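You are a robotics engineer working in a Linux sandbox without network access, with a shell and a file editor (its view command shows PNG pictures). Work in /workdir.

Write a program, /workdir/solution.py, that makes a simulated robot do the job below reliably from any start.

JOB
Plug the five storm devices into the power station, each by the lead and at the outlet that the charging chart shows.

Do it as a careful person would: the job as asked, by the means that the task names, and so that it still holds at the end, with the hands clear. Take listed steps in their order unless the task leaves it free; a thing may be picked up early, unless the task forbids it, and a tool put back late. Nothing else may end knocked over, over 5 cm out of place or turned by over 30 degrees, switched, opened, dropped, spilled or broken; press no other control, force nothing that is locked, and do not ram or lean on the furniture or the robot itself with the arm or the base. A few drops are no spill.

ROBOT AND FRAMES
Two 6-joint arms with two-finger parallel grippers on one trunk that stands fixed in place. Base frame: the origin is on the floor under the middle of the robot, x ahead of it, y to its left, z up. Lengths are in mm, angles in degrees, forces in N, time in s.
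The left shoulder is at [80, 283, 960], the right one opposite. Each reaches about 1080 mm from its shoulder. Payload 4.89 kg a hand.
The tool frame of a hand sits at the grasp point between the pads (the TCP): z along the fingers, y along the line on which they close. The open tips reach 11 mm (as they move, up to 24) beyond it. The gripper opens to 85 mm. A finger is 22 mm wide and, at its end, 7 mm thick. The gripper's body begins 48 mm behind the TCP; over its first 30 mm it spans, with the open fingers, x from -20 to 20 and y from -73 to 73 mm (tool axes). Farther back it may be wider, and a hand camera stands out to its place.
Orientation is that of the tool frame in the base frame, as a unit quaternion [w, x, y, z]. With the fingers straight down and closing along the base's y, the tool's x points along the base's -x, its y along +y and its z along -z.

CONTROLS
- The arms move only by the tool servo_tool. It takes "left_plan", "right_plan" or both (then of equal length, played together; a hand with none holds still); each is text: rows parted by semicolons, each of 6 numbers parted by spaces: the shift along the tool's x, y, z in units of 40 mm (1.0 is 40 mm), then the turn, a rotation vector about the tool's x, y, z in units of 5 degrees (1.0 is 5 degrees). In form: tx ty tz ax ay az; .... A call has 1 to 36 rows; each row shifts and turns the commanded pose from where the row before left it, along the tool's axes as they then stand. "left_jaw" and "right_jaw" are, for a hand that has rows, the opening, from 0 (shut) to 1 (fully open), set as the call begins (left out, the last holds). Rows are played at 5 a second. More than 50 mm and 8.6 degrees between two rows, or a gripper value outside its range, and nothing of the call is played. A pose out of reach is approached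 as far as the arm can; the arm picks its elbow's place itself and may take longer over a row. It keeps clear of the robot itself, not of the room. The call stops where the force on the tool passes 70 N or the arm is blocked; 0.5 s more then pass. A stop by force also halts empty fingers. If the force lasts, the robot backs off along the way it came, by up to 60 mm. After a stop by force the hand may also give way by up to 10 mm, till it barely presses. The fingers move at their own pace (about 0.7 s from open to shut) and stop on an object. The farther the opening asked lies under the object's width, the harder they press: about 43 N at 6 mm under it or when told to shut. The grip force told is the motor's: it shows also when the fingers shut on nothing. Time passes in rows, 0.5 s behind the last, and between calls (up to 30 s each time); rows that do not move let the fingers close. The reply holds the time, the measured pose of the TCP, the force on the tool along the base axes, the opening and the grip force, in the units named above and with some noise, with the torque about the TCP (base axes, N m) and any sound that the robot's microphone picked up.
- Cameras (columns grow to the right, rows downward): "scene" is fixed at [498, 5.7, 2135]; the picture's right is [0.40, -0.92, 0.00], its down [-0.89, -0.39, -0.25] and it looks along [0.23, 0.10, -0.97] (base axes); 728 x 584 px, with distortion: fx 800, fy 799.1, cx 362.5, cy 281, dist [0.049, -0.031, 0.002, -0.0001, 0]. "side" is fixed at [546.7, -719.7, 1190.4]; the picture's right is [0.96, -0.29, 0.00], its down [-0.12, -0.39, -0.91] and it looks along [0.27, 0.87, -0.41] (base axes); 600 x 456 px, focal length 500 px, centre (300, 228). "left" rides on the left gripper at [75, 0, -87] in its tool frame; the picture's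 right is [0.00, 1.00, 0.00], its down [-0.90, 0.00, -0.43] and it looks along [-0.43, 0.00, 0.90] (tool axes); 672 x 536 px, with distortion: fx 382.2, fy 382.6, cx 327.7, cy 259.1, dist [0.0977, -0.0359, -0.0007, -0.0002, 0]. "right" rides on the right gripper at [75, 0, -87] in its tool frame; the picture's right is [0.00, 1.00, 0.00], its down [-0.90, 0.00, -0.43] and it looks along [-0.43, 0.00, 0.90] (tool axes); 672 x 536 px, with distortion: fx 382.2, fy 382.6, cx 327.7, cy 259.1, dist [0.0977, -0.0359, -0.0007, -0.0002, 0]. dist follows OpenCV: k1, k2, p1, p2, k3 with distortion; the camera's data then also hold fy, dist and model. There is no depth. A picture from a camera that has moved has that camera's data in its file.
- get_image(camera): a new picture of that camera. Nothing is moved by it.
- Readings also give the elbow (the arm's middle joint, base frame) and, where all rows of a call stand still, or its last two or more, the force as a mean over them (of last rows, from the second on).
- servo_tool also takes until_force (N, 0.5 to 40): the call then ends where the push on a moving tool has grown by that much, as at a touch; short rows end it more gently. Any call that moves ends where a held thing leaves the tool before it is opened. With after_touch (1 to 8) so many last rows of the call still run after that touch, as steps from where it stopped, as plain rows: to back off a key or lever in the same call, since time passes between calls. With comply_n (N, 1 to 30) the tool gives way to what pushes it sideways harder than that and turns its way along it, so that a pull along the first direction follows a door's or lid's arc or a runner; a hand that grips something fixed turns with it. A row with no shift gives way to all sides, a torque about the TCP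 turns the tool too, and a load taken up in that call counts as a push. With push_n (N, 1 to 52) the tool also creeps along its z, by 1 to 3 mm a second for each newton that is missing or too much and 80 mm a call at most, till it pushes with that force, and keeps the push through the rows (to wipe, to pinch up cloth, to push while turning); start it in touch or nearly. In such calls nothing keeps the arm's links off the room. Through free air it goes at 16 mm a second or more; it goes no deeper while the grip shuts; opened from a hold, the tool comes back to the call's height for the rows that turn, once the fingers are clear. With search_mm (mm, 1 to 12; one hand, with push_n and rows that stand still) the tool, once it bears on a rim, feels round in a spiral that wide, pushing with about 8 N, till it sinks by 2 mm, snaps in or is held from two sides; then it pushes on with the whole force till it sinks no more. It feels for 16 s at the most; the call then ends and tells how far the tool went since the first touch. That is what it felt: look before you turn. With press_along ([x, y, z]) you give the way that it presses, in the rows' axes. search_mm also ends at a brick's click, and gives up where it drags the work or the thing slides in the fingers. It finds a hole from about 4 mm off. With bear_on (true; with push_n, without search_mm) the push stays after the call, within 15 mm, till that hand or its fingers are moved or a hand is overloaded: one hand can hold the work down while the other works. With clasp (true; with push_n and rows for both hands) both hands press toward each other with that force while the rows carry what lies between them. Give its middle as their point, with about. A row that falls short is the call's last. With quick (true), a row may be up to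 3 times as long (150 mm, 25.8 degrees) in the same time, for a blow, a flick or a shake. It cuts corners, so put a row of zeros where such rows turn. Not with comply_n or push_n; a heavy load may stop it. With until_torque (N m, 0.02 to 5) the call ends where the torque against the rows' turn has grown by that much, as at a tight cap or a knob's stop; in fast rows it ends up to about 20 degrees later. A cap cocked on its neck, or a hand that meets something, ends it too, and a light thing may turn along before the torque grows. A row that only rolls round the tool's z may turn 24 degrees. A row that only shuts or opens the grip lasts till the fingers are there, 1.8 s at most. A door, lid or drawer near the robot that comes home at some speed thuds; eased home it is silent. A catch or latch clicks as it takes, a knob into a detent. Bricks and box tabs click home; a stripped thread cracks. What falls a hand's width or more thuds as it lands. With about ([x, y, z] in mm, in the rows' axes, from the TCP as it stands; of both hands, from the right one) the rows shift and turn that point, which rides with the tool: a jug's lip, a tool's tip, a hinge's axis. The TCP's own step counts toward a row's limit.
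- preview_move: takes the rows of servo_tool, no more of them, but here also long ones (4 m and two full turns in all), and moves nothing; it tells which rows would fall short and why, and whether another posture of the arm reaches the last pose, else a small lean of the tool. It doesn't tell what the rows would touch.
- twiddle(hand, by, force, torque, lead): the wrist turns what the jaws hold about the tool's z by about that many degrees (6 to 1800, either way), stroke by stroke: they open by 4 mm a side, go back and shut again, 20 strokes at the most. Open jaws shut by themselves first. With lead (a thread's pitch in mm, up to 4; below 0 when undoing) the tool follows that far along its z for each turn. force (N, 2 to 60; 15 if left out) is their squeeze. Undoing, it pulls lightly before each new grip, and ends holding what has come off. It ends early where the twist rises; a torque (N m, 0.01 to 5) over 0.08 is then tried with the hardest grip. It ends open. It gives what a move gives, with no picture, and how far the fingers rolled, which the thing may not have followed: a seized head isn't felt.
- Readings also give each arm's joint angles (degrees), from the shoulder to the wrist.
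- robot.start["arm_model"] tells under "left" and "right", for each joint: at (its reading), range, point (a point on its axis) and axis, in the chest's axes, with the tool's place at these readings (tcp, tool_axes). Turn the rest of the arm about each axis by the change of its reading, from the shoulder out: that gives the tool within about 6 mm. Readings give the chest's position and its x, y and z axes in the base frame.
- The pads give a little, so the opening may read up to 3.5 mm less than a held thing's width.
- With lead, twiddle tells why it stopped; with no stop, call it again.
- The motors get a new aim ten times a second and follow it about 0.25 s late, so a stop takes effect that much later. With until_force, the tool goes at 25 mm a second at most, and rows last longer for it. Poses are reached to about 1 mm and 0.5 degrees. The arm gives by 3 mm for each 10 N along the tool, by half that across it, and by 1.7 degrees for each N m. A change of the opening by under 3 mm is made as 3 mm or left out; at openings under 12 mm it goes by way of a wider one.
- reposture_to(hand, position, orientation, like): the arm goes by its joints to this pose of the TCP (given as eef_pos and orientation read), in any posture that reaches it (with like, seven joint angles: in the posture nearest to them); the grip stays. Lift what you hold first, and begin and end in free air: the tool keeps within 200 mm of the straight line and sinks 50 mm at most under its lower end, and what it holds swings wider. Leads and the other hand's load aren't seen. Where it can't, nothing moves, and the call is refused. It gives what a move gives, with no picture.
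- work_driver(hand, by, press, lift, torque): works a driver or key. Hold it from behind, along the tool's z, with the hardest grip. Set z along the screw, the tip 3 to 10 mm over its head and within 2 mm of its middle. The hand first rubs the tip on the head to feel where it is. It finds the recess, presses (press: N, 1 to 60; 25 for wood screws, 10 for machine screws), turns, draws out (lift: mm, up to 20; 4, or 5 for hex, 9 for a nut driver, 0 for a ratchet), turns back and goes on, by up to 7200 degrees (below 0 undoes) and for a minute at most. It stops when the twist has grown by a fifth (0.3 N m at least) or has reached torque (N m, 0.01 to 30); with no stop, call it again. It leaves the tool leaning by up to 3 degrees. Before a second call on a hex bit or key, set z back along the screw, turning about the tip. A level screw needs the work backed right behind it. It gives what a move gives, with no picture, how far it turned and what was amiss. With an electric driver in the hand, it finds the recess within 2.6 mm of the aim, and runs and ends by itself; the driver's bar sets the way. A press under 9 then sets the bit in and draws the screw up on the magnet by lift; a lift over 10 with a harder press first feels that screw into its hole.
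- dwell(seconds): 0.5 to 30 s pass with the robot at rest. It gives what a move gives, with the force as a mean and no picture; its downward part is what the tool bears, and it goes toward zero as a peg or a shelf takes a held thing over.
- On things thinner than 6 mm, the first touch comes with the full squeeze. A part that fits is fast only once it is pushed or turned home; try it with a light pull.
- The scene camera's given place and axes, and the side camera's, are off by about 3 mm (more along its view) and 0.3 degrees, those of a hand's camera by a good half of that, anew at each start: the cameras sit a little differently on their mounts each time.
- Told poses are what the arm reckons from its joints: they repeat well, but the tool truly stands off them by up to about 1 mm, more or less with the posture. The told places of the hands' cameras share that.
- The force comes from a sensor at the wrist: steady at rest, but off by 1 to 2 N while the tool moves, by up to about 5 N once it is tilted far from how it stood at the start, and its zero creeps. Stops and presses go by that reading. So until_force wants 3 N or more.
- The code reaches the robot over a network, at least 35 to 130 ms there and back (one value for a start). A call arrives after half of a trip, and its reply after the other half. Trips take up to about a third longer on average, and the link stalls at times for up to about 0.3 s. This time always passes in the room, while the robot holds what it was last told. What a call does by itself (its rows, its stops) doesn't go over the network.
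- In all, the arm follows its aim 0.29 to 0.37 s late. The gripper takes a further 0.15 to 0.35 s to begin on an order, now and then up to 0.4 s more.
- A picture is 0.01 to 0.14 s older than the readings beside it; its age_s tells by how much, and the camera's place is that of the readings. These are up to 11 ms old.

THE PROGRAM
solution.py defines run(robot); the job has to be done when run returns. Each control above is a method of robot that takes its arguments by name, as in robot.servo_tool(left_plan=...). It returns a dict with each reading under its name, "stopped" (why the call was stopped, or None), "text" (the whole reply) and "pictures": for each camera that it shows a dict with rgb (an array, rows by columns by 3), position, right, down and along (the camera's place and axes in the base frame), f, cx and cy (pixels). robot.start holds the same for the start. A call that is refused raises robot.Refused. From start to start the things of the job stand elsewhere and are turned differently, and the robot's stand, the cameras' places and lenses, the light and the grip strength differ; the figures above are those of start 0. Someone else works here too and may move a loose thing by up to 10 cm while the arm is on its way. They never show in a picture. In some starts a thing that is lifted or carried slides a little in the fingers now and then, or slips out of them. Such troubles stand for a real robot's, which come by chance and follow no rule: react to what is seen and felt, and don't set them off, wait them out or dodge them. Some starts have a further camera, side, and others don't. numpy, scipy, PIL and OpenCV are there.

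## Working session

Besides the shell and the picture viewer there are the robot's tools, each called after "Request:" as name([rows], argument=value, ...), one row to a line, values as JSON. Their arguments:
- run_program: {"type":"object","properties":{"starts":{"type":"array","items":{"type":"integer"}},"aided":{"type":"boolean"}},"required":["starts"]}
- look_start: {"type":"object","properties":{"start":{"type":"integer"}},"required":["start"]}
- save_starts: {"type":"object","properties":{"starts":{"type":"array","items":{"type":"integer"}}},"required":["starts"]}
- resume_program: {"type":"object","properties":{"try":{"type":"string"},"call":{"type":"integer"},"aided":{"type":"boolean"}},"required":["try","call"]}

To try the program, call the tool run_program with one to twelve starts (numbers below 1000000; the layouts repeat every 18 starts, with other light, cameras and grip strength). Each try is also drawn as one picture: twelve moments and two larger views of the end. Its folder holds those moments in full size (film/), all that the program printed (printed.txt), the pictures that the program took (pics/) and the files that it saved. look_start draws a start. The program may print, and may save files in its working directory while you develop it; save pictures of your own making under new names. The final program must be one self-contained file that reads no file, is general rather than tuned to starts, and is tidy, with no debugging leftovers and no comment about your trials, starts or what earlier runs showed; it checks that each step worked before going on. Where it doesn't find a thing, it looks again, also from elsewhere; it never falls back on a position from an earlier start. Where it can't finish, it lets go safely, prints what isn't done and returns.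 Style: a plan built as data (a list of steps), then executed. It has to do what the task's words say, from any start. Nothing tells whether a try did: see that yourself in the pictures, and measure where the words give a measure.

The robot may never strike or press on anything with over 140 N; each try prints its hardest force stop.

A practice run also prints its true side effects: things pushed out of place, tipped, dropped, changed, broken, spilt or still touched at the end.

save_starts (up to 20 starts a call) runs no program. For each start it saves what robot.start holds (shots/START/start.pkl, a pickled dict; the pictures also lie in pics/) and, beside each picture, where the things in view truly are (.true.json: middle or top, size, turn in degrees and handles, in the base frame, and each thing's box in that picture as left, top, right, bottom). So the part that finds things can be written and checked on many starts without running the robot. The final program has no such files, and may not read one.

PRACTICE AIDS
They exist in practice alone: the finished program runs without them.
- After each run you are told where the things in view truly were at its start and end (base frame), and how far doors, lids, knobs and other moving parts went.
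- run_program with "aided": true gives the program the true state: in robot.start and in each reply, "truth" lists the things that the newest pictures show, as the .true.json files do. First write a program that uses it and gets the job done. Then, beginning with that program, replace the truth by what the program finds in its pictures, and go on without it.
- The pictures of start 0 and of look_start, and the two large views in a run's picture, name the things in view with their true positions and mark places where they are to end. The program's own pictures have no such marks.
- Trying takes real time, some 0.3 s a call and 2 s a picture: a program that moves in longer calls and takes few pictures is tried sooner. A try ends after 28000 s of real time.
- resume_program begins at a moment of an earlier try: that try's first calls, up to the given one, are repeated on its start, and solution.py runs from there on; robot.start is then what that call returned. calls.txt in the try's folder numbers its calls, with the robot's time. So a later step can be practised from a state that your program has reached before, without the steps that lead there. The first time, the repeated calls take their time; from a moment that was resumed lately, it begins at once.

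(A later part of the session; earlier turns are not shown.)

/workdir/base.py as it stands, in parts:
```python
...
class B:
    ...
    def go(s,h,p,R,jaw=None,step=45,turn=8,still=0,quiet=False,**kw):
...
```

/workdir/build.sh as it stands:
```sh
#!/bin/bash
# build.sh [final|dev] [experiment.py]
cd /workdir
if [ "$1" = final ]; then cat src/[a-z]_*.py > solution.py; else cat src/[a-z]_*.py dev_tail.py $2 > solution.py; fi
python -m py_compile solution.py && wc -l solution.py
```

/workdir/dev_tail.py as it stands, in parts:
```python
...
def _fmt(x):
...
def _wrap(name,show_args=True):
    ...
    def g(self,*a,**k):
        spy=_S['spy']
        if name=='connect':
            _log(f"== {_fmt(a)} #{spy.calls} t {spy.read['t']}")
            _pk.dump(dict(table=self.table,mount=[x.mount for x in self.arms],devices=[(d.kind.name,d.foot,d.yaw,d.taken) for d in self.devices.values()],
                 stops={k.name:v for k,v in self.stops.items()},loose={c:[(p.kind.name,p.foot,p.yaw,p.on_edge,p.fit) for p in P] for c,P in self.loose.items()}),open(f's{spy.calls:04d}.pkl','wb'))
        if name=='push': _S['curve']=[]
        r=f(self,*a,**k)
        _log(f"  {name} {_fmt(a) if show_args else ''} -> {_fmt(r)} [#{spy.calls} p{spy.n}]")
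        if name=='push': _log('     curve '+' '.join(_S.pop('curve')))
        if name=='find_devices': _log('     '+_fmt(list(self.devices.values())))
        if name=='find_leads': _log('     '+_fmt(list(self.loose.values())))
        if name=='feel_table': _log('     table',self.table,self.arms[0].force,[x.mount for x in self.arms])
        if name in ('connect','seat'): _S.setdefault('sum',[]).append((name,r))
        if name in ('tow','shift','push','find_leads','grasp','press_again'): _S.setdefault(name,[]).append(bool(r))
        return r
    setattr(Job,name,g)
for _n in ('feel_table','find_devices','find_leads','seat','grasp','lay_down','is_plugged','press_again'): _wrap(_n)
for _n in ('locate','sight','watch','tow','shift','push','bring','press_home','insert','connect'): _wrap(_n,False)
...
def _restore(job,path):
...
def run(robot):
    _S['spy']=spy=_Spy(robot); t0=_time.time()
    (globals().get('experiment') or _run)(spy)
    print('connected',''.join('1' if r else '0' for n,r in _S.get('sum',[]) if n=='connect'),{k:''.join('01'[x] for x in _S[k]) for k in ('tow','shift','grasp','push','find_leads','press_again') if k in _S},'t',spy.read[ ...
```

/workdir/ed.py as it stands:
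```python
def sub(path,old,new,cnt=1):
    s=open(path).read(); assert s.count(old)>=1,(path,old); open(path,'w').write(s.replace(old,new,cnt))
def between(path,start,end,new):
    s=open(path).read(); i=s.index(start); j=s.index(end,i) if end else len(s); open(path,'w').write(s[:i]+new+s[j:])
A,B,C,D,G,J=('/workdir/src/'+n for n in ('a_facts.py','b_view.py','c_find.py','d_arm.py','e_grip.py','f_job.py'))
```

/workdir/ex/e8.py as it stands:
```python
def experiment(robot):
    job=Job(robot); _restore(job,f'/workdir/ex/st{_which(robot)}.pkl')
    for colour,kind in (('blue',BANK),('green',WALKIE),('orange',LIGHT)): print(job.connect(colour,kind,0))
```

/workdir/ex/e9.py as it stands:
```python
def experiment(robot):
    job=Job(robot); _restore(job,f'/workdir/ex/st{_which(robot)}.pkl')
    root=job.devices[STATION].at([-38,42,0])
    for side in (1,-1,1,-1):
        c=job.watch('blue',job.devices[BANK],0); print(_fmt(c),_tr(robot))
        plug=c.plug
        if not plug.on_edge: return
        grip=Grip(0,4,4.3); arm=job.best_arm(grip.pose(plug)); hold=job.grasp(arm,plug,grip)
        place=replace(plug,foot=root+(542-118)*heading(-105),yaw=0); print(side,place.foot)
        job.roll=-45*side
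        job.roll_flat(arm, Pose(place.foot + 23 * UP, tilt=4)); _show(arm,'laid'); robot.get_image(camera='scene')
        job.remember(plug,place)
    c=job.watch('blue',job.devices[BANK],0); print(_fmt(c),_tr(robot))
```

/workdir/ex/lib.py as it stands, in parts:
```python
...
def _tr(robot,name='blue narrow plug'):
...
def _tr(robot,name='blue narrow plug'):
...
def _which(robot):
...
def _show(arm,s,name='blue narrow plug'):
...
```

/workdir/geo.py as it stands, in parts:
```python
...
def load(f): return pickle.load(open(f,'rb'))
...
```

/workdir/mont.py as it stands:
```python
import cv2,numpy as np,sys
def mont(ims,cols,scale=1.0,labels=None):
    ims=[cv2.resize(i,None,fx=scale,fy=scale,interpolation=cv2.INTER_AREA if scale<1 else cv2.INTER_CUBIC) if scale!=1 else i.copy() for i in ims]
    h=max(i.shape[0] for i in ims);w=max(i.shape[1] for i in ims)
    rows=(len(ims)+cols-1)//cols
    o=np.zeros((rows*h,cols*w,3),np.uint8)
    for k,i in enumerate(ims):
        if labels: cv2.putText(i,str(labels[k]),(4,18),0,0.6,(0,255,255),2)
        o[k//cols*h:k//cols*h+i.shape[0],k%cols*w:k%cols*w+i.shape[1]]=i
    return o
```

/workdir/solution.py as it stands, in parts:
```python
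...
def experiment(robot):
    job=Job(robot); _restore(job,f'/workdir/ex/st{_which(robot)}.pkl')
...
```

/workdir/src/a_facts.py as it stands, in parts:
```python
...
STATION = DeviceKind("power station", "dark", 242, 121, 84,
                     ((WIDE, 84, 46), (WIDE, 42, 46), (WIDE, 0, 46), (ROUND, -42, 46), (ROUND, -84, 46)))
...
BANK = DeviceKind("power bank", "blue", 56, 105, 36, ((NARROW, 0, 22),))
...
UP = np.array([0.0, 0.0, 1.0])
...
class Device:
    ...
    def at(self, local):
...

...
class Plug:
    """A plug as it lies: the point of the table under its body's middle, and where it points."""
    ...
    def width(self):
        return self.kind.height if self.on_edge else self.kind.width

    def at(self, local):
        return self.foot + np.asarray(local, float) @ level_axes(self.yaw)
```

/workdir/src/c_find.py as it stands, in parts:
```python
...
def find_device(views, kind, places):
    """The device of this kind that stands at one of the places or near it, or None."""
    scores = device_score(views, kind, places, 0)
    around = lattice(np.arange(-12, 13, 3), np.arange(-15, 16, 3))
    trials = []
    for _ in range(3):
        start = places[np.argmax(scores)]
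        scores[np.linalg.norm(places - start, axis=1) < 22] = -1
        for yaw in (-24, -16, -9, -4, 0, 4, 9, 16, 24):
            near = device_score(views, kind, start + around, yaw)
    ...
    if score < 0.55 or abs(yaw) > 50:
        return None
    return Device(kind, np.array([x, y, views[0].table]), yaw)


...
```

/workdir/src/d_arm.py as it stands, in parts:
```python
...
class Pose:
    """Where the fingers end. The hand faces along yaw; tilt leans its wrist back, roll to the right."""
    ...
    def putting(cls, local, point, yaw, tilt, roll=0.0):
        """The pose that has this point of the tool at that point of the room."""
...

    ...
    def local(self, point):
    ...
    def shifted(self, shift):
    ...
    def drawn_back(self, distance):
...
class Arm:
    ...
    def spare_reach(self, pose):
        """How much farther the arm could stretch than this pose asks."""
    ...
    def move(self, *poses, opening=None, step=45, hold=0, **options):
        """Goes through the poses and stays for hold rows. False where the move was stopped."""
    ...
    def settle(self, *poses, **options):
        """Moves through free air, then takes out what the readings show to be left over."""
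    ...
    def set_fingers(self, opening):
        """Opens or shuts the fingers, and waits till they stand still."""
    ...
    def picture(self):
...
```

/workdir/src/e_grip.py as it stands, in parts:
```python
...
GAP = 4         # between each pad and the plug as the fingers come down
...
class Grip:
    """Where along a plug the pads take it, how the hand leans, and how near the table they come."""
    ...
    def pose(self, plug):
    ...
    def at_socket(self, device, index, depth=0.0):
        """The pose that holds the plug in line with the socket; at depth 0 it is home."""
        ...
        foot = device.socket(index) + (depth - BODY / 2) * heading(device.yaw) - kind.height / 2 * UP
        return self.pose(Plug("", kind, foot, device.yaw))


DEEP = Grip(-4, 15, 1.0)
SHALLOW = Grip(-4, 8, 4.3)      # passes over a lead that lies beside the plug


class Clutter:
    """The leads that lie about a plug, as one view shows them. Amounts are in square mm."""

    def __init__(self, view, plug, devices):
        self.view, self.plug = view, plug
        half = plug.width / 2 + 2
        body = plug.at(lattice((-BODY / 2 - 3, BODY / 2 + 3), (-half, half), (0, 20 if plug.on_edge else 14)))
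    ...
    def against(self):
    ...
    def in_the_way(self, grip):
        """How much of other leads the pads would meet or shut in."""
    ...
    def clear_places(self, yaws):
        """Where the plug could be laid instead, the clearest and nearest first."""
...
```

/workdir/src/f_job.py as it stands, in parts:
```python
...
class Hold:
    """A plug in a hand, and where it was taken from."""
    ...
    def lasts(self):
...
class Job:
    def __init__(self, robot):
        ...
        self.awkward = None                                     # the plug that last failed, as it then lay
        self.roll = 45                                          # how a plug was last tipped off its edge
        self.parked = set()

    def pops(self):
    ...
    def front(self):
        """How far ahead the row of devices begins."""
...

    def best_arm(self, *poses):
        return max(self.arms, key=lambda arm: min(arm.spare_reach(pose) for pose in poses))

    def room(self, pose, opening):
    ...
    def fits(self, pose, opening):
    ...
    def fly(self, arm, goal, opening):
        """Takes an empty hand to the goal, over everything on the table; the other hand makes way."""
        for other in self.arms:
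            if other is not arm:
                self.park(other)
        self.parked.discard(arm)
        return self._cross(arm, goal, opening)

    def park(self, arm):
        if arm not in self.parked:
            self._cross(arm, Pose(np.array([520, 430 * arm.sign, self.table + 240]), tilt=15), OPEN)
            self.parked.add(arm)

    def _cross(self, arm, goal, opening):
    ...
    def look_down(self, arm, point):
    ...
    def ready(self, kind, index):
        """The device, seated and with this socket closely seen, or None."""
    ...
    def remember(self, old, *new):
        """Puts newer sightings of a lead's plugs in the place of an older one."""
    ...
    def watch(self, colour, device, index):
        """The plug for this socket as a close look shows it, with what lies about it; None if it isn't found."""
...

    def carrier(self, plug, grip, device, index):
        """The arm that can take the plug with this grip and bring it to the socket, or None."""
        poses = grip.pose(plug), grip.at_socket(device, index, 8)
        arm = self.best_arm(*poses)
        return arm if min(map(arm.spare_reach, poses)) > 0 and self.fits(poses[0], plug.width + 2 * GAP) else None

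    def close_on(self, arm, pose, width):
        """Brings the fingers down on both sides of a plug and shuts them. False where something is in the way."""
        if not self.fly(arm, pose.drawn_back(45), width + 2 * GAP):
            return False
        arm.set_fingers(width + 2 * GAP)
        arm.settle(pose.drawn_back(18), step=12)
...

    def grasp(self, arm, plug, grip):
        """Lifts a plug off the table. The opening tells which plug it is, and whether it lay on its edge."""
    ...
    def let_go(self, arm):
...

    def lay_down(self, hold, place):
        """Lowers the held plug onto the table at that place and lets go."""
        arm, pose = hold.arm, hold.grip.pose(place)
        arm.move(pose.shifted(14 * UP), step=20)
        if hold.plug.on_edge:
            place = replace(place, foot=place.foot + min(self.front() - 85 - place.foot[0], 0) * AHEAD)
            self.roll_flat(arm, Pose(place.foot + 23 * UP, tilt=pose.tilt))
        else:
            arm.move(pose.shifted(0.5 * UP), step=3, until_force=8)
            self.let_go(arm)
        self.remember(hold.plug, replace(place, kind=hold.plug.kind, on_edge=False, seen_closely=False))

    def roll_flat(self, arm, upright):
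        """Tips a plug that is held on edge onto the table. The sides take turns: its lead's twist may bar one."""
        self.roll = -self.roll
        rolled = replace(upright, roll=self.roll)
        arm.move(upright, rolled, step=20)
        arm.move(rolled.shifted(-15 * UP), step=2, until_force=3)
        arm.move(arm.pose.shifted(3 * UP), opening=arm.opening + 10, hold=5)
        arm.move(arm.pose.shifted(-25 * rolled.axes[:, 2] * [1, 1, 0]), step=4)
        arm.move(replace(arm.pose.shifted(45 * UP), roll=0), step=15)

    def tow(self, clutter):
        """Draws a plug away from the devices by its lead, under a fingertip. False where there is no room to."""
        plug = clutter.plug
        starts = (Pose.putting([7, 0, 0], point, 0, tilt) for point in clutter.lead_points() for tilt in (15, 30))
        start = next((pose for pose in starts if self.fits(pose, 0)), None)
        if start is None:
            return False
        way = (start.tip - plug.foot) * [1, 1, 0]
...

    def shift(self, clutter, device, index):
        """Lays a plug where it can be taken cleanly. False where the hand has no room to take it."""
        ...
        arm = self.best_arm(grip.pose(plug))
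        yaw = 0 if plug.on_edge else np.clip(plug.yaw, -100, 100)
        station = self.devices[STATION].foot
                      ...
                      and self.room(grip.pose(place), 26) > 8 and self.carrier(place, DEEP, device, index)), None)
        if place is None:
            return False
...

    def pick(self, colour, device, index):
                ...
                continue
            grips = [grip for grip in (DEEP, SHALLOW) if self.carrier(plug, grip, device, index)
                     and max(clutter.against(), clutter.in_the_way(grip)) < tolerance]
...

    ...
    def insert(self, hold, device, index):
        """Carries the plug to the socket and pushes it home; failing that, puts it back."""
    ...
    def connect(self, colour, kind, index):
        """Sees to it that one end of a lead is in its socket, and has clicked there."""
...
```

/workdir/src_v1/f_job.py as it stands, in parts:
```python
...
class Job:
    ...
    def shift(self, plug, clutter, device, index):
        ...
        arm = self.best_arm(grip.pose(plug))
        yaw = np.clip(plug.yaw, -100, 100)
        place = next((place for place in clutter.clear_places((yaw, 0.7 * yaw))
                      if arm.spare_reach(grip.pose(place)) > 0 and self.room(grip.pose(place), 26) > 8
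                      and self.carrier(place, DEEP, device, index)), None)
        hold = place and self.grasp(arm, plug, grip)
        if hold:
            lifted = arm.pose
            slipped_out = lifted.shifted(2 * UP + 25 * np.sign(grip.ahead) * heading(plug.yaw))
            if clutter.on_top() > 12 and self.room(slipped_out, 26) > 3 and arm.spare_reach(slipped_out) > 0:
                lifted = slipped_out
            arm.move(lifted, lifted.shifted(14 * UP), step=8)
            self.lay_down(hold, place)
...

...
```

Request:
resume_program(try="040_start84", call=314, aided=true)

```text
start 84: the program ran to its end; ended at 719 s after 74 calls; force stops 0; side effects: none; picture: runs/050_start84/film.png
truly, at the start (base frame, mm): red lead middle [773.0, 125.0, 742.0]; red wide plug middle [772.0, -116.0, 745.0], turned 180.0 degrees; red narrow plug middle [775.0, 365.0, 745.0], turned 0.0 degrees; blue lead middle [802.0, -64.0, 743.0]; blue wide plug middle [819.0, 206.0, 745.0], turned -4.0 degrees; blue narrow plug middle [781.0, -333.0, 745.0], turned 175.0 degrees; green lead middle [802.0, -110.0, 742.0]; green wide plug middle [764.0, 189.0, 748.0], turned 10.0 degrees; green narrow plug middle [834.0, -408.0, 745.0], turned -173.0 degrees; white lead middle [678.0, 56.0, 742.0]; white round plug middle [650.0, -244.0, 746.0], turned 176.0 degrees; white round plug middle [708.0, 356.0, 746.0], turned -6.0 degrees; orange lead middle [637.0, -174.0, 742.0]; orange round plug middle [626.0, 48.0, 746.0], turned 3.0 degrees; orange round plug middle [653.0, -395.0, 746.0], turned -175.0 degrees; battery fan middle [891.0, 335.0, 821.0], turned -84.0 degrees
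truly, at the end (base frame, mm): red lead middle [744.0, 145.0, 751.0]; red wide plug middle [856.0, 71.0, 786.0], turned -89.0 degrees; red narrow plug middle [775.0, 352.0, 745.0], turned -13.0 degrees; blue lead middle [726.0, -140.0, 751.0]; blue wide plug middle [856.0, 29.0, 786.0], turned -90.0 degrees; blue narrow plug middle [717.0, -383.0, 747.0], turned -128.0 degrees; green lead middle [785.0, -128.0, 750.0]; green wide plug middle [856.0, -12.0, 786.0], turned -91.0 degrees; green narrow plug middle [835.0, -398.0, 745.0], turned -175.0 degrees; white lead middle [688.0, 70.0, 749.0]; white round plug middle [857.0, -55.0, 786.0], turned -90.0 degrees; white round plug middle [705.0, 332.0, 746.0], turned -8.0 degrees; orange lead middle [688.0, -187.0, 753.0]; orange round plug middle [857.0, -97.0, 786.0], turned -90.0 degrees; orange round plug middle [649.0, -374.0, 746.0], turned -166.0 degrees; walkie-talkie middle [911.0, -390.0, 823.0], turned -89.0 degrees
<blue narrow EDGE [ 774.2 -287. ] -100 fit 0.86> c0/0/0/0 [([773.0, -286.0, 747.0], 169.0, 90, [740.0, 754.0])]
1 [ 722.8 -380.5  740.7]
    laid [ 720.8 -397.7  796.9] [-0.3  0.4  0. ] 19.9 [([727.0, -375.0, 747.0], 143.0, 89, [740.0, 755.0])]
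<blue narrow EDGE [ 729.8 -376. ] -37 fit 0.77> c0/0/0/0 [([727.0, -375.0, 747.0], 143.0, 89, [740.0, 755.0])]
-1 [ 722.8 -380.5  740.7]
    laid [ 721.2 -362.   796.6] [-0.1  0.8 -0.1] 19.9 [([715.0, -384.0, 747.0], -139.0, 90, [740.0, 754.0])]
<blue narrow EDGE [ 717.1 -384.5] -43 fit 0.79> c0/0/0/0 [([715.0, -384.0, 747.0], -139.0, 90, [740.0, 754.0])]
1 [ 722.8 -380.5  740.7]
    laid [ 720.6 -397.3  797. ] [-0.1  0.   1. ] 19.9 [([724.0, -376.0, 747.0], 88.0, 90, [740.0, 754.0])]
<blue narrow EDGE [ 726.7 -376.6] -31 fit 0.77> c0/0/0/0 [([724.0, -376.0, 747.0], 88.0, 90, [740.0, 754.0])]
-1 [ 722.8 -380.5  740.7]
    laid [ 720.6 -362.4  797.2] [-0.1  0.6  0.4] 19.9 [([717.0, -383.0, 747.0], -128.0, 90, [740.0, 754.0])]
<blue narrow EDGE [ 719.9 -384.1] -33 fit 0.76> c0/0/0/0 [([717.0, -383.0, 747.0], -128.0, 90, [740.0, 754.0])]
connected  {'grasp': '1111'} t 719.0 pics 13 wall 204
```

```bash
cd /workdir; cp src_v3/* src/; cat > ex/e10.py <<'E'
GIVING = Grip(17, -6, 4.3)
TAKING = Grip(-7, 20, 1.0)
def aloft(hold,middle):
    plug=hold.plug; h=plug.kind.width if plug.on_edge else plug.kind.height
    return Pose.putting(hold.grip.pose(plug).local(plug.foot+h/2*UP),middle,0,hold.grip.tilt,-45*hold.arm.sign)
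def experiment(robot):
    job=Job(robot); _restore(job,f'/workdir/ex/st{_which(robot)}.pkl')
    dev=job.devices[BANK]
    dev=job.ready(BANK,0)
    c=job.watch('blue',dev,0); print(_fmt(c),_tr(robot)); plug=c.plug
    giver,taker=job.arms[1],job.arms[0]
    print('fits',job.room(GIVING.pose(plug),22),giver.spare_reach(GIVING.pose(plug)),taker.spare_reach(TAKING.at_socket(dev,0,8)))
    given=job.grasp(giver,plug,GIVING); print(_fmt(given))
    foot=np.array([job.front()-150,np.clip(plug.foot[1],-200,200),job.table])
    hold=Hold(taker,replace(given.plug,foot=foot,yaw=0,on_edge=False),TAKING)
    offer,take=(aloft(h,foot+60*UP) for h in (given,hold))
    print('middle',foot+60*UP)
    giver.settle(giver.pose.shifted(30*UP),offer,step=15); _show(giver,'offer')
    job.parked.discard(taker); job._cross(taker,take.drawn_back(60),22); taker.set_fingers(22); _show(taker,'near')
    taker.settle(take.drawn_back(18),step=12); _show(taker,'nearer'); print(take.drawn_back(18).tip,take.tip)
    print(taker.move(take,step=3,hold=1,until_force=5)); _show(taker,'there'); giver.picture(); print(taker.reading['text'][-400:])
    taker.set_fingers(0); _show(taker,'shut'); print(giver.robot.read['right_wrist_force'])
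    job.let_go(giver); job.park(giver); _show(taker,'has')
    job.insert(hold,dev,0); print(job.connect('blue',BANK,0))
E
./build.sh dev "ex/lib.py ex/e10.py"
```

```text
1480 solution.py
```

Request:
resume_program(try="040_start84", call=314, aided=true)

```text
start 84: the program ran to its end; ended at 858 s after 172 calls; force stops 0; side effects: none; picture: runs/051_start84/film.png
truly, at the start (base frame, mm): red lead middle [773.0, 125.0, 742.0]; red wide plug middle [772.0, -116.0, 745.0], turned 180.0 degrees; red narrow plug middle [775.0, 365.0, 745.0], turned 0.0 degrees; blue lead middle [802.0, -64.0, 743.0]; blue wide plug middle [819.0, 206.0, 745.0], turned -4.0 degrees; blue narrow plug middle [781.0, -333.0, 745.0], turned 175.0 degrees; green lead middle [802.0, -110.0, 742.0]; green wide plug middle [764.0, 189.0, 748.0], turned 10.0 degrees; green narrow plug middle [834.0, -408.0, 745.0], turned -173.0 degrees; white lead middle [678.0, 56.0, 742.0]; white round plug middle [650.0, -244.0, 746.0], turned 176.0 degrees; white round plug middle [708.0, 356.0, 746.0], turned -6.0 degrees; orange lead middle [637.0, -174.0, 742.0]; orange round plug middle [626.0, 48.0, 746.0], turned 3.0 degrees; orange round plug middle [653.0, -395.0, 746.0], turned -175.0 degrees; battery fan middle [891.0, 335.0, 821.0], turned -84.0 degrees
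truly, at the end (base frame, mm): red lead middle [744.0, 145.0, 752.0]; red wide plug middle [856.0, 71.0, 786.0], turned -89.0 degrees; red narrow plug middle [775.0, 352.0, 745.0], turned -13.0 degrees; blue lead middle [753.0, -46.0, 754.0]; blue wide plug middle [856.0, 29.0, 786.0], turned -91.0 degrees; blue narrow plug middle [855.0, -194.0, 761.0], turned 91.0 degrees; green lead middle [780.0, -124.0, 750.0]; green wide plug middle [856.0, -12.0, 786.0], turned -91.0 degrees; green narrow plug middle [834.0, -393.0, 745.0], turned -173.0 degrees; white lead middle [688.0, 70.0, 749.0]; white round plug middle [857.0, -55.0, 786.0], turned -90.0 degrees; white round plug middle [705.0, 332.0, 746.0], turned -8.0 degrees; orange lead middle [682.0, -176.0, 752.0]; orange round plug middle [857.0, -97.0, 786.0], turned -90.0 degrees; orange round plug middle [633.0, -357.0, 746.0], turned -169.0 degrees; power bank middle [923.0, -194.0, 758.0], turned -90.0 degrees
<blue narrow EDGE [ 774.1 -287.1] -100 fit 0.86> c0/0/0/0 [([773.0, -286.0, 747.0], 169.0, 90, [740.0, 754.0])]
fits 51.1706870043363 206.78667652165325 -19.646523668096847
<hold right open 10.1 F [-0.1  0.5  0.1]>
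middle [ 718.9 -200.   800.7]
    offer [ 735.5 -199.2  799.6] [-0.2 -1.1 -1.1] 10.1 [([717.0, -199.0, 801.0], 90.0, 89, [792.0, 809.0])]
    near [ 692.6 -159.3  840. ] [-1.7  1.8  1.1] 22.4 [([717.0, -199.0, 801.0], 90.0, 89, [792.0, 809.0])]
    nearer [ 705.9 -188.5  812.8] [-0.9  1.5  1.1] 22.4 [([717.0, -199.0, 801.0], 90.0, 90, [792.0, 809.0])]
[ 705.7 -188.2  812.5] [ 711.9 -200.2  800.5]
True
    there [ 711.5 -201.   800.1] [-1.7  1.9  0.7] 22.4 [([717.0, -199.0, 801.0], 90.0, 90, [792.0, 809.0])]
0.021, 0.923, 0.38]
right_wrist_force: [-0.1, -1.2, -1.1]
right_torque: [0.19, -0.01, -0.09]
right_opening: 10.1
right_grasp_force: 31.6
right_joint angles: [-8.1, 44.0, 0.0, 85.8, 113.5, 47.4, -17.0]
right_elbow: [353.0, -455.0, 1265.9]
left joints allow a turn about the tool's z of: [220.0, -130.0]
chest position: [-0.1, 0.0, 960.0]
chest axes: [[1.0, 0.0, 0.0], [0.0, 1.0, 0.0], [0.0, 0.0, 1.0]]
    shut [ 711.6 -200.7  800. ] [-1.5  1.9  0.9] 14.0 [([717.0, -200.0, 801.0], 90.0, 90, [792.0, 809.0])]
[-0.2, -1.7, -0.6]
    has [ 711.6 -200.7  800. ] [-1.5  1.9  0.9] 14.0 [([717.0, -200.0, 801.0], 90.0, 90, [792.0, 809.0])]
True
connected 1 {'tow': '1', 'grasp': '11', 'push': '0000001'} t 858.3 pics 21 wall 535
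```

```bash
cd /workdir; python lg.py 051_start84 | cut -c1-200 | head -40; python - <<'E'
import glob,re,collections
C=collections.Counter()
for f in sorted(glob.glob('runs/0[2-5]*/log.txt')):
    for l in open(f):
        m=re.search(r'grasp \w+ <(\w+) (\w+)( EDGE)? .*-> <hold \w+ open ([\d.]+)',l)
        if m and m[2]!='round':
            k=(m[2],bool(m[3]),round(float(m[4]))); C[k]+=1
            if k not in (('wide',False,18),('narrow',False,14),('narrow',True,10)): print(f,l.strip()[:150])
print(C)
E
python - <<'E'
import pickle,numpy as np
s=pickle.load(open('/workdir/shots/0/start.pkl','rb')); print(s['arm_model']['left']['point'][0],s['chest position'])
E
```

```text
 watch -> <blue narrow EDGE [774.1 -287.1] -100 f0.86> c0/0/0/0 [#7 p2]
 grasp right grip(17,-6,4.3,0.0) -> 10.1 [#14 p2]
 bring -> [#38 p10]
 ! #41 left ['left hand out of reach, approached as far as the arm can: row 1 (row 1: joint 3 at its end (1 is at the should'] F [0.7, -0.9, 1.9] at [831.4, -193.5, 784.6]
 ! #44 left ['left hand out of reach, approached as far as the arm can: row 1 (row 1: joint 3 at its end (1 is at the should'] F [0.3, 0.0, 0.5] at [833.5, -192.1, 784.6]
 ! #47 left ['left hand out of reach, approached as far as the arm can: row 1 (row 1: joint 3 at its end (1 is at the should'] F [-1.9, -0.9, 0.7] at [835.0, -190.9, 784.5]
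 ! #50 left ['left hand out of reach, approached as far as the arm can: row 1 (row 1: joint 3 at its end (1 is at the should'] F [-10.5, -0.8, 1.2] at [835.0, -190.8, 784.5]
 843.1(-2,-1,1) 843.1(-2,-1,1) 843.2(-8,-1,1) 843.2(-10,-0,1) 843.2(-10,-1,1) 843.2(-14,-0,2) 843.2(-18,-2,2)
 ! #59 left ['left hand out of reach, approached as far as the arm can: row 1 (row 1: joint 3 at its end (1 is at the should'] F [0.7, -0.2, 1.3] at [830.5, -193.0, 783.0]
 ! #62 left ['left hand out of reach, approached as far as the arm can: row 1 (row 1: joint 3 at its end (1 is at the should'] F [0.4, -0.5, 0.8] at [833.2, -191.8, 782.6]
 ! #65 left ['left hand out of reach, approached as far as the arm can: row 1 (row 1: joint 3 at its end (1 is at the should'] F [-2.2, 0.3, 1.6] at [834.9, -190.9, 782.2]
 ! #68 left ['left hand out of reach, approached as far as the arm can: row 1 (row 1: joint 3 at its end (1 is at the should'] F [-9.3, -0.9, 1.9] at [835.0, -190.7, 782.3]
 ! #71 left ['left hand out of reach, approached as far as the arm can: row 1 (row 1: joint 3 at its end (1 is at the should'] F [-14.4, -0.5, 1.7] at [835.1, -190.8, 782.4]
 843.0(-2,0,2) 843.0(-2,0,2) 843.1(-4,0,2) 843.1(-10,-1,2) 843.1(-9,-1,2) 843.1(-11,-1,2) 843.2(-15,-1,2) 843.2(-14,-0,2) 843.1(-20,-2,2)
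 842.9(-5,-0,2) 843.2(-14,3,3) 843.2(-20,5,3)
 ! #90 left ['left hand out of reach, approached as far as the arm can: row 1 (row 1: joint 3 at its end (1 is at the should'] F [0.4, -0.3, 0.8] at [830.3, -193.7, 780.6]
 ! #93 left ['left hand out of reach, approached as far as the arm can: row 1 (row 1: joint 3 at its end (1 is at the should'] F [0.1, 0.3, 1.8] at [832.8, -192.3, 780.2]
 ! #96 left ['left hand out of reach, approached as far as the arm can: row 1 (row 1: joint 3 at its end (1 is at the should'] F [-1.7, -0.7, 1.4] at [835.0, -191.1, 780.1]
 ! #99 left ['left hand out of reach, approached as far as the arm can: row 1 (row 1: joint 3 at its end (1 is at the should'] F [-10.8, 0.2, 2.0] at [835.0, -190.9, 780.1]
 ! #102 left ['left hand out of reach, approached as far as the arm can: row 1 (row 1: joint 3 at its end (1 is at the should'] F [-14.9, -1.3, 1.0] at [835.1, -190.9, 780.2]
 843.1(-2,-1,1) 843.1(-2,-1,1) 843.1(-5,-0,1) 843.1(-11,0,2) 843.1(-11,0,2) 843.1(-15,1,2) 843.1(-15,-2,1) 843.1(-15,-1,1) 843.2(-21,-1,1)
 843.3(-2,0,2) 843.4(-7,2,1) 843.5(-13,3,2) 843.5(-19,4,3)
 press_home -> missed [#114 p15]
== blue power bank 0 #119 t 763.7
 watch -> <blue narrow [722.2 -197.8] 4 f0.78> c0/0/0/0 [#126 p17]
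 tow -> True [#132 p17]
 watch -> <blue narrow [660.3 -218.7] -20 f0.80> c0/0/0/0 [#135 p18]
 grasp right grip(-4,15,1.0,0.0) -> 14.0 [#142 p18]
 bring -> [#145 p19]
 847.6(-4,1,0) 847.6(-11,-0,2) 847.5(-17,0,4)
 847.9(-2,1,-1) 848.5(-8,1,-1) 849.2(-12,-1,1) 850.9(-13,1,1) 850.9(-18,-0,2) 853.3(-16,0,1)* 853.3(-25,-0,3)
 press_home -> clicked [#166 p20]

runs/022_start20/log.txt grasp right <red wide [ 795.4 -120.5] -84 fit 0.85> grip(12,4,4.3,0) -> <hold right open 18.7 F [ 0.5 -0.4 -0.3]> [#124 p26]
runs/022_start20/log.txt grasp left <red wide [ 744.4 -122.4] -59 fit 0.89> grip(-4,8,4.3,0.0) -> <hold left open 19.2 F [-1.1  0.3  2.1]> [#169 p30]
runs/022_start27/log.txt grasp left <blue wide [756.4 203.4] 63 fit 0.88> grip(-4,15,1.0,0.0) -> <hold left open 18.9 F [0.8 0.3 2.1]> [#242 p40]
runs/022_start29/log.txt grasp right <red wide [775.  -66.7] -94 fit 0.88> grip(-2,4,4.3,0) -> <hold right open 19.2 F [-0.3  1.1  0.8]> [#141 p27]
runs/022_start29/log.txt grasp left <red wide [740.6 -60.9] -72 fit 0.85> grip(-4,15,1.0,0.0) -> <hold left open 18.8 F [ 0.  -0.4  0.6]> [#186 p31]
runs/025_start20/log.txt grasp right <red wide [ 795.2 -120.3] -85 fit 0.85> grip(12,4,4.3,0) -> <hold right open 18.7 F [ 0.9 -0.6 -1.2]> [#147 p31]
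runs/025_start29/log.txt grasp right <red wide [775.2 -66.8] -94 fit 0.88> grip(-2,4,4.3,0) -> <hold right open 19.2 F [ 0.1  0.5 -0.4]> [#164 p32]
runs/026_start29/log.txt grasp right <red wide [775.1 -66.8] -94 fit 0.89> grip(-2,4,4.3,0) -> <hold right open 19.2 F [-0.2  0.4 -0.1]> [#162 p32]
runs/028_start47/log.txt grasp right <red wide [773.3 -67.8] -93 fit 0.88> grip(-2,4,4.3,0) -> <hold right open 18.8 F [-0.4  0.1 -0.3]> [#159 p32]
runs/029_start44/log.txt grasp right <red wide [ 832.2 -207.8] -59 fit 0.87> grip(-4,15,1.0,0.0) -> <hold right open 18.7 F [0.4 0.4 0.2]> [#14 p2]
runs/030_start44/log.txt grasp right <red wide [ 832.2 -207.8] -60 fit 0.88> grip(-4,15,1.0,0.0) -> <hold right open 18.7 F [0.2 0.5 0.3]> [#15 p2]
runs/030_start44/log.txt grasp right <red wide [ 795.1 -173.5] -38 fit 0.87> grip(-10,4,4.3,0) -> <hold right open 18.7 F [-0.1  0.2 -0.3]> [#104 p11]
runs/031_start44/log.txt grasp left <green wide [760.2 238.9] 67 fit 0.84> grip(12,4,4.3,0) -> <hold left open 18.7 F [-0.5 -0.9 -0.4]> [#271 p41]
runs/031_start56/log.txt grasp right <red wide [ 794.8 -121.7] -84 fit 0.87> grip(10,4,4.3,0) -> <hold right open 18.8 F [ 0.5  0.9 -1.2]> [#142 p31]
Counter({('wide', False, 18): 227, ('narrow', False, 14): 172, ('narrow', True, 10): 57, ('wide', False, 19): 14})
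[60.0, 420.0, 0.0] [0.1, 0.0, 960.1]
```

```bash
cd /workdir; cp src_v3/* src/; python - <<'E'
from ed import *
sub(A,'''        return self.kind.height if self.on_edge else self.kind.width
''','''        return self.kind.height if self.on_edge else self.kind.width

    @property
    def height(self):
        return self.kind.width if self.on_edge else self.kind.height
''')
sub(G,'''        return self.pose(Plug("", kind, foot, device.yaw))

''','''        return self.pose(Plug("", kind, foot, device.yaw))

    def aloft(self, plug, middle, roll):
        """The pose that holds the plug's middle at that point, the plug pointing ahead and rolled about its axis."""
        return Pose.putting(self.pose(plug).local(plug.at([0, 0, plug.height / 2])), middle, 0, self.tilt, roll)

''')
sub(G,'''SHALLOW = Grip(-4, 8, 4.3)      # passes over a lead that lies beside the plug
''','''SHALLOW = Grip(-4, 8, 4.3)      # passes over a lead that lies beside the plug
GIVING = Grip(17, -6, 4.3)      # by the nose, which leaves room for the other hand
TAKING = Grip(-7, 20, 1.0)      # from a hand that holds the nose


def grips_for(plug):
    """The grips by which a plug can be got into its socket, the best first."""
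    return (GIVING,) if plug.on_edge else (DEEP, SHALLOW)
''')
sub(J,'''        self.roll = 45                                          # how a plug was last tipped off its edge
        self.parked = set()
''','''        self.staying = set()                                    # the arms that need not make way
''')
sub(J,'''    def best_arm(self, *poses):''','''    def meeting(self, plug):
        """A point of the table, on the plug's side of it, over which both hands can work."""
        return np.array([self.front() - 150, np.clip(plug.foot[1], -130, 130), self.table])

    def other(self, arm):
        return self.arms[arm is self.arms[0]]

    def best_arm(self, *poses):''')
sub(J,'''        for other in self.arms:
            if other is not arm:
                self.park(other)
        self.parked.discard(arm)
''','''        self.park(self.other(arm))
        self.staying.discard(arm)
''')
sub(J,'if arm not in self.parked:','if arm not in self.staying:')
sub(J,'self.parked.add(arm)','self.staying.add(arm)')
between(J,'    def carrier(self','    def close_on','''    def carrier(self, plug, grip, device, index):
        """The arm that can take the plug with this grip and see it to the socket, or None.

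        A plug that lies on its edge gets there by way of the other hand."""
        first, last = grip.pose(plug), (TAKING if plug.on_edge else grip).at_socket(device, index, 8)
        spare = {arm: min(arm.spare_reach(first), (self.other(arm) if plug.on_edge else arm).spare_reach(last))
                 for arm in self.arms}
        arm = max(spare, key=spare.get)
        return arm if spare[arm] > 0 and self.fits(first, plug.width + 2 * GAP) else None

''')
between(J,'    def lay_down(self','    def tow(self','''    def lay_down(self, hold, place):
        """Lowers the held plug onto the table at that place and lets go."""
        arm, pose = hold.arm, hold.grip.pose(place)
        arm.move(pose.shifted(14 * UP), step=20)
        arm.move(pose.shifted(0.5 * UP), step=3, until_force=8)
        self.let_go(arm)
        self.remember(hold.plug, replace(place, kind=hold.plug.kind, seen_closely=False))

    def hand_over(self, given):
        """Passes a plug that is held on edge to the other hand, which takes it at right angles and so has it flat.

        Failing that, it is laid back and the result is None."""
        giver, taker, foot = given.arm, self.other(given.arm), self.meeting(given.plug)
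        taken = Hold(taker, replace(given.plug, foot=foot, yaw=0, on_edge=False), TAKING)
        offer, take = (hold.grip.aloft(hold.plug, foot + 60 * UP, -45 * hold.arm.sign) for hold in (given, taken))
        if giver.settle(giver.pose.shifted(30 * UP), offer, step=15) and given.lasts():
            self.staying.add(giver)
            passed = self.close_on(taker, take, taken.plug.width) and taken.lasts()
            self.staying.discard(giver)
            leaving = giver if passed else taker
            self.let_go(leaving)
            self.park(leaving)
            if passed:
                self.remember(given.plug, taken.plug)
                return taken
        self.lay_down(given, given.plug)
        return None

''')
between(J,'        yaw = 0 if plug.on_edge else np.clip','        if place is None:','''        yaw = np.clip(plug.yaw, -100, 100)
        if plug.on_edge:
            yaw, foot = 0, self.meeting(plug)
            clutter = Clutter(self.look_down(arm, foot), replace(plug, foot=foot), self.devices.values())
        station = self.devices[STATION].foot
        slack = max(np.linalg.norm(plug.foot - station) + 5, 300)
        place = next((place for place in clutter.clear_places((yaw, 0.7 * yaw))
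                      if np.linalg.norm(place.foot - station) < slack and arm.spare_reach(grip.pose(place)) > 0
                      and self.room(grip.pose(place), 26) > 8
                      and self.carrier(place, grips_for(place)[0], device, index)), None)
''')
between(J,'            grips = [grip for grip in (DEEP, SHALLOW)','        return None\n\n    # ------------------------------------------------------------ plugging in','''            grips = [grip for grip in grips_for(plug) if self.carrier(plug, grip, device, index)
                     and max(clutter.against(), clutter.in_the_way(grip)) < tolerance]
            if not grips:
                if not self.shift(clutter, device, index):
                    self.tow(clutter)
                continue
            hold = self.grasp(self.carrier(plug, grips[0], device, index), plug, grips[0])
            if hold and (hold.plug.kind, hold.plug.on_edge) != (device.kind.sockets[index][0], plug.on_edge):
                self.lay_down(hold, plug)
                self.awkward = plug
            elif hold and (hold := self.hand_over(hold) if plug.on_edge else hold):
                return hold
''')
E
sed -i "s/'grasp','lay_down','is_plugged'/'grasp','lay_down','hand_over','is_plugged'/; s/if name in ('tow','shift',/if name in ('tow','shift','hand_over',/; s/for k in ('tow','shift',/for k in ('tow','shift','hand_over',/" dev_tail.py
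./build.sh dev "ex/lib.py ex/e8.py"; grep -n "parked" src/*; grep -h "EDGE" runs/0[2-3]*/log.txt | grep watch | sed -E 's/.*<(\w+) .*/\1/' | sort | uniq -c; grep -l "watch.*EDGE" runs/0[2-3]*/log.txt
```

```text
1494 solution.py
     20 blue
     26 red
runs/022_start27/log.txt
runs/031_start43/log.txt
runs/031_start63/log.txt
runs/031_start66/log.txt
runs/032_start43/log.txt
runs/033_start43/log.txt
runs/034_start43/log.txt
runs/035_start43/log.txt
```

Request:
resume_program(try="040_start84", call=314)

```text
start 84: the program ran to its end; ended at 852 s after 157 calls; force stops 0; side effects: none; picture: runs/052_start84/film.png
truly, at the start (base frame, mm): red lead middle [773.0, 125.0, 742.0]; red wide plug middle [772.0, -116.0, 745.0], turned 180.0 degrees; red narrow plug middle [775.0, 365.0, 745.0], turned 0.0 degrees; blue lead middle [802.0, -64.0, 743.0]; blue wide plug middle [819.0, 206.0, 745.0], turned -4.0 degrees; blue narrow plug middle [781.0, -333.0, 745.0], turned 175.0 degrees; green lead middle [802.0, -110.0, 742.0]; green wide plug middle [764.0, 189.0, 748.0], turned 10.0 degrees; green narrow plug middle [834.0, -408.0, 745.0], turned -173.0 degrees; white lead middle [678.0, 56.0, 742.0]; white round plug middle [650.0, -244.0, 746.0], turned 176.0 degrees; white round plug middle [708.0, 356.0, 746.0], turned -6.0 degrees; orange lead middle [637.0, -174.0, 742.0]; orange round plug middle [626.0, 48.0, 746.0], turned 3.0 degrees; orange round plug middle [653.0, -395.0, 746.0], turned -175.0 degrees; battery fan middle [891.0, 335.0, 821.0], turned -84.0 degrees
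truly, at the end (base frame, mm): red lead middle [748.0, 141.0, 751.0]; red wide plug middle [856.0, 71.0, 786.0], turned -89.0 degrees; red narrow plug middle [775.0, 350.0, 745.0], turned -16.0 degrees; blue lead middle [756.0, -43.0, 753.0]; blue wide plug middle [856.0, 29.0, 786.0], turned -90.0 degrees; blue narrow plug middle [855.0, -193.0, 762.0], turned -91.0 degrees; green lead middle [762.0, -155.0, 754.0]; green wide plug middle [856.0, -12.0, 786.0], turned -91.0 degrees; green narrow plug middle [855.0, -389.0, 763.0], turned -91.0 degrees; white lead middle [684.0, 74.0, 749.0]; white round plug middle [857.0, -55.0, 786.0], turned -90.0 degrees; white round plug middle [705.0, 332.0, 746.0], turned -8.0 degrees; orange lead middle [747.0, -192.0, 757.0]; orange round plug middle [857.0, -96.0, 786.0], turned -90.0 degrees; orange round plug middle [857.0, -294.0, 766.0], turned -90.0 degrees; searchlight middle [921.0, -294.0, 794.0], turned -90.0 degrees
True
True
True
connected 111 {'shift': '11', 'hand_over': '1', 'grasp': '11111', 'push': '111'} t 851.6 pics 17 wall 477
```

Request:
resume_program(try="040_start86", call=329)

```text
start 86: the program ran to its end; ended at 849 s after 151 calls; force stops 0; side effects: none; picture: runs/053_start86/film.png
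truly, at the start (base frame, mm): red lead middle [740.0, 91.0, 743.0]; red wide plug middle [801.0, -143.0, 746.0], turned -161.0 degrees; red narrow plug middle [692.0, 327.0, 745.0], turned 11.0 degrees; blue lead middle [823.0, -29.0, 742.0]; blue wide plug middle [819.0, 243.0, 745.0], turned 1.0 degrees; blue narrow plug middle [828.0, -299.0, 745.0], turned -179.0 degrees; green lead middle [771.0, -173.0, 742.0]; green wide plug middle [762.0, 122.0, 745.0], turned 12.0 degrees; green narrow plug middle [776.0, -470.0, 745.0], turned -178.0 degrees; white lead middle [692.0, 96.0, 742.0]; white round plug middle [724.0, -203.0, 746.0], turned -175.0 degrees; white round plug middle [672.0, 396.0, 746.0], turned 5.0 degrees; orange lead middle [739.0, -90.0, 743.0]; orange round plug middle [699.0, 127.0, 746.0], turned 13.0 degrees; orange round plug middle [790.0, -304.0, 746.0], turned -171.0 degrees
truly, at the end (base frame, mm): red lead middle [723.0, 106.0, 751.0]; red wide plug middle [856.0, 63.0, 786.0], turned -88.0 degrees; red narrow plug middle [694.0, 310.0, 745.0], turned 2.0 degrees; blue lead middle [822.0, -62.0, 751.0]; blue wide plug middle [856.0, 22.0, 786.0], turned -90.0 degrees; blue narrow plug middle [855.0, -193.0, 762.0], turned -91.0 degrees; green lead middle [739.0, -171.0, 751.0]; green wide plug middle [856.0, -20.0, 786.0], turned -91.0 degrees; green narrow plug middle [855.0, -365.0, 763.0], turned -89.0 degrees; white lead middle [683.0, 82.0, 749.0]; white round plug middle [857.0, -62.0, 786.0], turned -90.0 degrees; white round plug middle [671.0, 360.0, 746.0], turned -8.0 degrees; orange lead middle [757.0, -164.0, 758.0]; orange round plug middle [857.0, -104.0, 786.0], turned -91.0 degrees; orange round plug middle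 [857.0, -286.0, 766.0], turned -90.0 degrees; searchlight middle [921.0, -286.0, 794.0], turned -90.0 degrees
True
True
True
connected 111 {'shift': '11', 'hand_over': '1', 'grasp': '11111', 'push': '111'} t 849.0 pics 16 wall 453
```

```bash
cd /workdir; for r in $(ls runs | grep -E '^05[23]_'); do echo $r; python lg.py $r | cut -c1-200 | head -24; done
```

```text
052_start84
== blue power bank 0 #0 t 586.2
 watch -> <blue narrow EDGE [774.2 -287.2] -100 f0.86> c0/0/0/0 [#7 p2]
 grasp right grip(0,4,4.3,0) -> 10.1 [#19 p3]
 shift -> True [#23 p3]
 watch -> <blue narrow EDGE [725.5 -185. ] -26 f0.70> c0/0/0/0 [#26 p4]
 grasp right grip(0,4,4.3,0) -> 10.1 [#37 p5]
 shift -> True [#41 p5]
 watch -> <blue narrow EDGE [696.9 -105.3] -7 f0.69> c0/0/0/0 [#44 p6]
 grasp left grip(17,-6,4.3,0.0) -> 10.1 [#53 p6]
 hand_over <hold left open 84.7 F [0.7 -0.4 1.7]> -> <hold right open 14.0 F [-0.4 -0.5 1. ]> [#64 p6]
 bring -> [#67 p7]
 844.8(-2,2,3) 845.8(-5,2,3) 846.7(-8,1,3) 847.5(-12,1,3) 849.1(-14,1,4) 851.9(-13,1,2)* 851.9(-22,0,4)
 press_home -> clicked [#77 p7]
== green walkie-talkie 0 #83 t 734.5
 watch -> <green narrow [834.8 -393.8] -83 f0.88> c0/0/0/0 [#88 p10]
 grasp right grip(-4,15,1.0,0.0) -> 14.0 [#99 p10]
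 bring -> [#101 p11]
 845.4(-4,1,1) 846.2(-6,2,1) 847.0(-10,2,2) 847.5(-13,2,2) 849.3(-16,4,3) 852.1(-13,3,2)* 852.2(-24,3,4)
 press_home -> clicked [#113 p11]
== orange searchlight 0 #119 t 791.9
 watch -> <orange round [644.7 -307.4] -66 f0.87> c0/1/1/1 [#126 p15]
 grasp right grip(-4,15,1.0,0.0) -> 11.9 [#136 p15]
 bring -> [#139 p16]
 844.9(-5,2,2) 846.1(-8,1,2) 846.9(-11,-0,3) 847.7(-14,1,4) 848.6(-19,0,4) 851.0(-17,1,2) 852.5(-18,2,2)* 853.0(-27,0,4)
053_start86
== blue power bank 0 #0 t 598.9
 watch -> <blue narrow EDGE [818. -283.3] -93 f0.84> c0/0/0/0 [#6 p2]
 grasp right grip(0,4,4.3,0) -> 9.9 [#16 p3]
 shift -> True [#20 p3]
 watch -> <blue narrow EDGE [756.8 -132.6] -16 f0.86> c0/0/5/0 [#23 p4]
 grasp right grip(0,4,4.3,0) -> 9.9 [#32 p5]
 shift -> True [#36 p5]
 watch -> <blue narrow EDGE [754. -105.8] 2 f0.76> c0/0/0/0 [#39 p6]
 grasp left grip(17,-6,4.3,0.0) -> 9.9 [#48 p6]
 hand_over <hold left open 85.1 F [0.3 -0.1 -0.7]> -> <hold right open 14.1 F [0.6 0. 0.3]> [#60 p6]
 bring -> [#63 p7]
 842.7(-3,-0,0) 843.8(-7,0,1) 844.1(-10,-0,2) 845.0(-15,-0,2) 846.5(-17,-1,2) 849.6(-12,-2,0)* 850.1(-21,-3,1)
 press_home -> clicked [#74 p7]
== green walkie-talkie 0 #80 t 740.0
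 watch -> <green narrow [775.4 -453.6] -87 f0.87> c0/0/0/0 [#85 p10]
 grasp right grip(-4,15,1.0,0.0) -> 14.1 [#95 p10]
 bring -> [#98 p11]
 846.2(-3,0,-1) 847.4(-7,0,0) 848.4(-9,-1,1) 849.1(-11,0,1) 852.1(-10,0,0)* 852.1(-20,0,2)
 press_home -> clicked [#107 p11]
== orange searchlight 0 #113 t 791.4
 watch -> <orange round [786.5 -309.3] -39 f0.86> c0/3/3/3 [#118 p14]
 grasp right grip(-4,15,1.0,0.0) -> 12.2 [#125 p14]
 bring -> [#130 p15]
 844.1(-4,0,0) 845.2(-7,0,1) 846.3(-11,0,2) 847.2(-14,0,2) 847.8(-18,0,3) 850.2(-16,-0,1) 851.8(-17,0,1)* 851.7(-28,-0,3)
```

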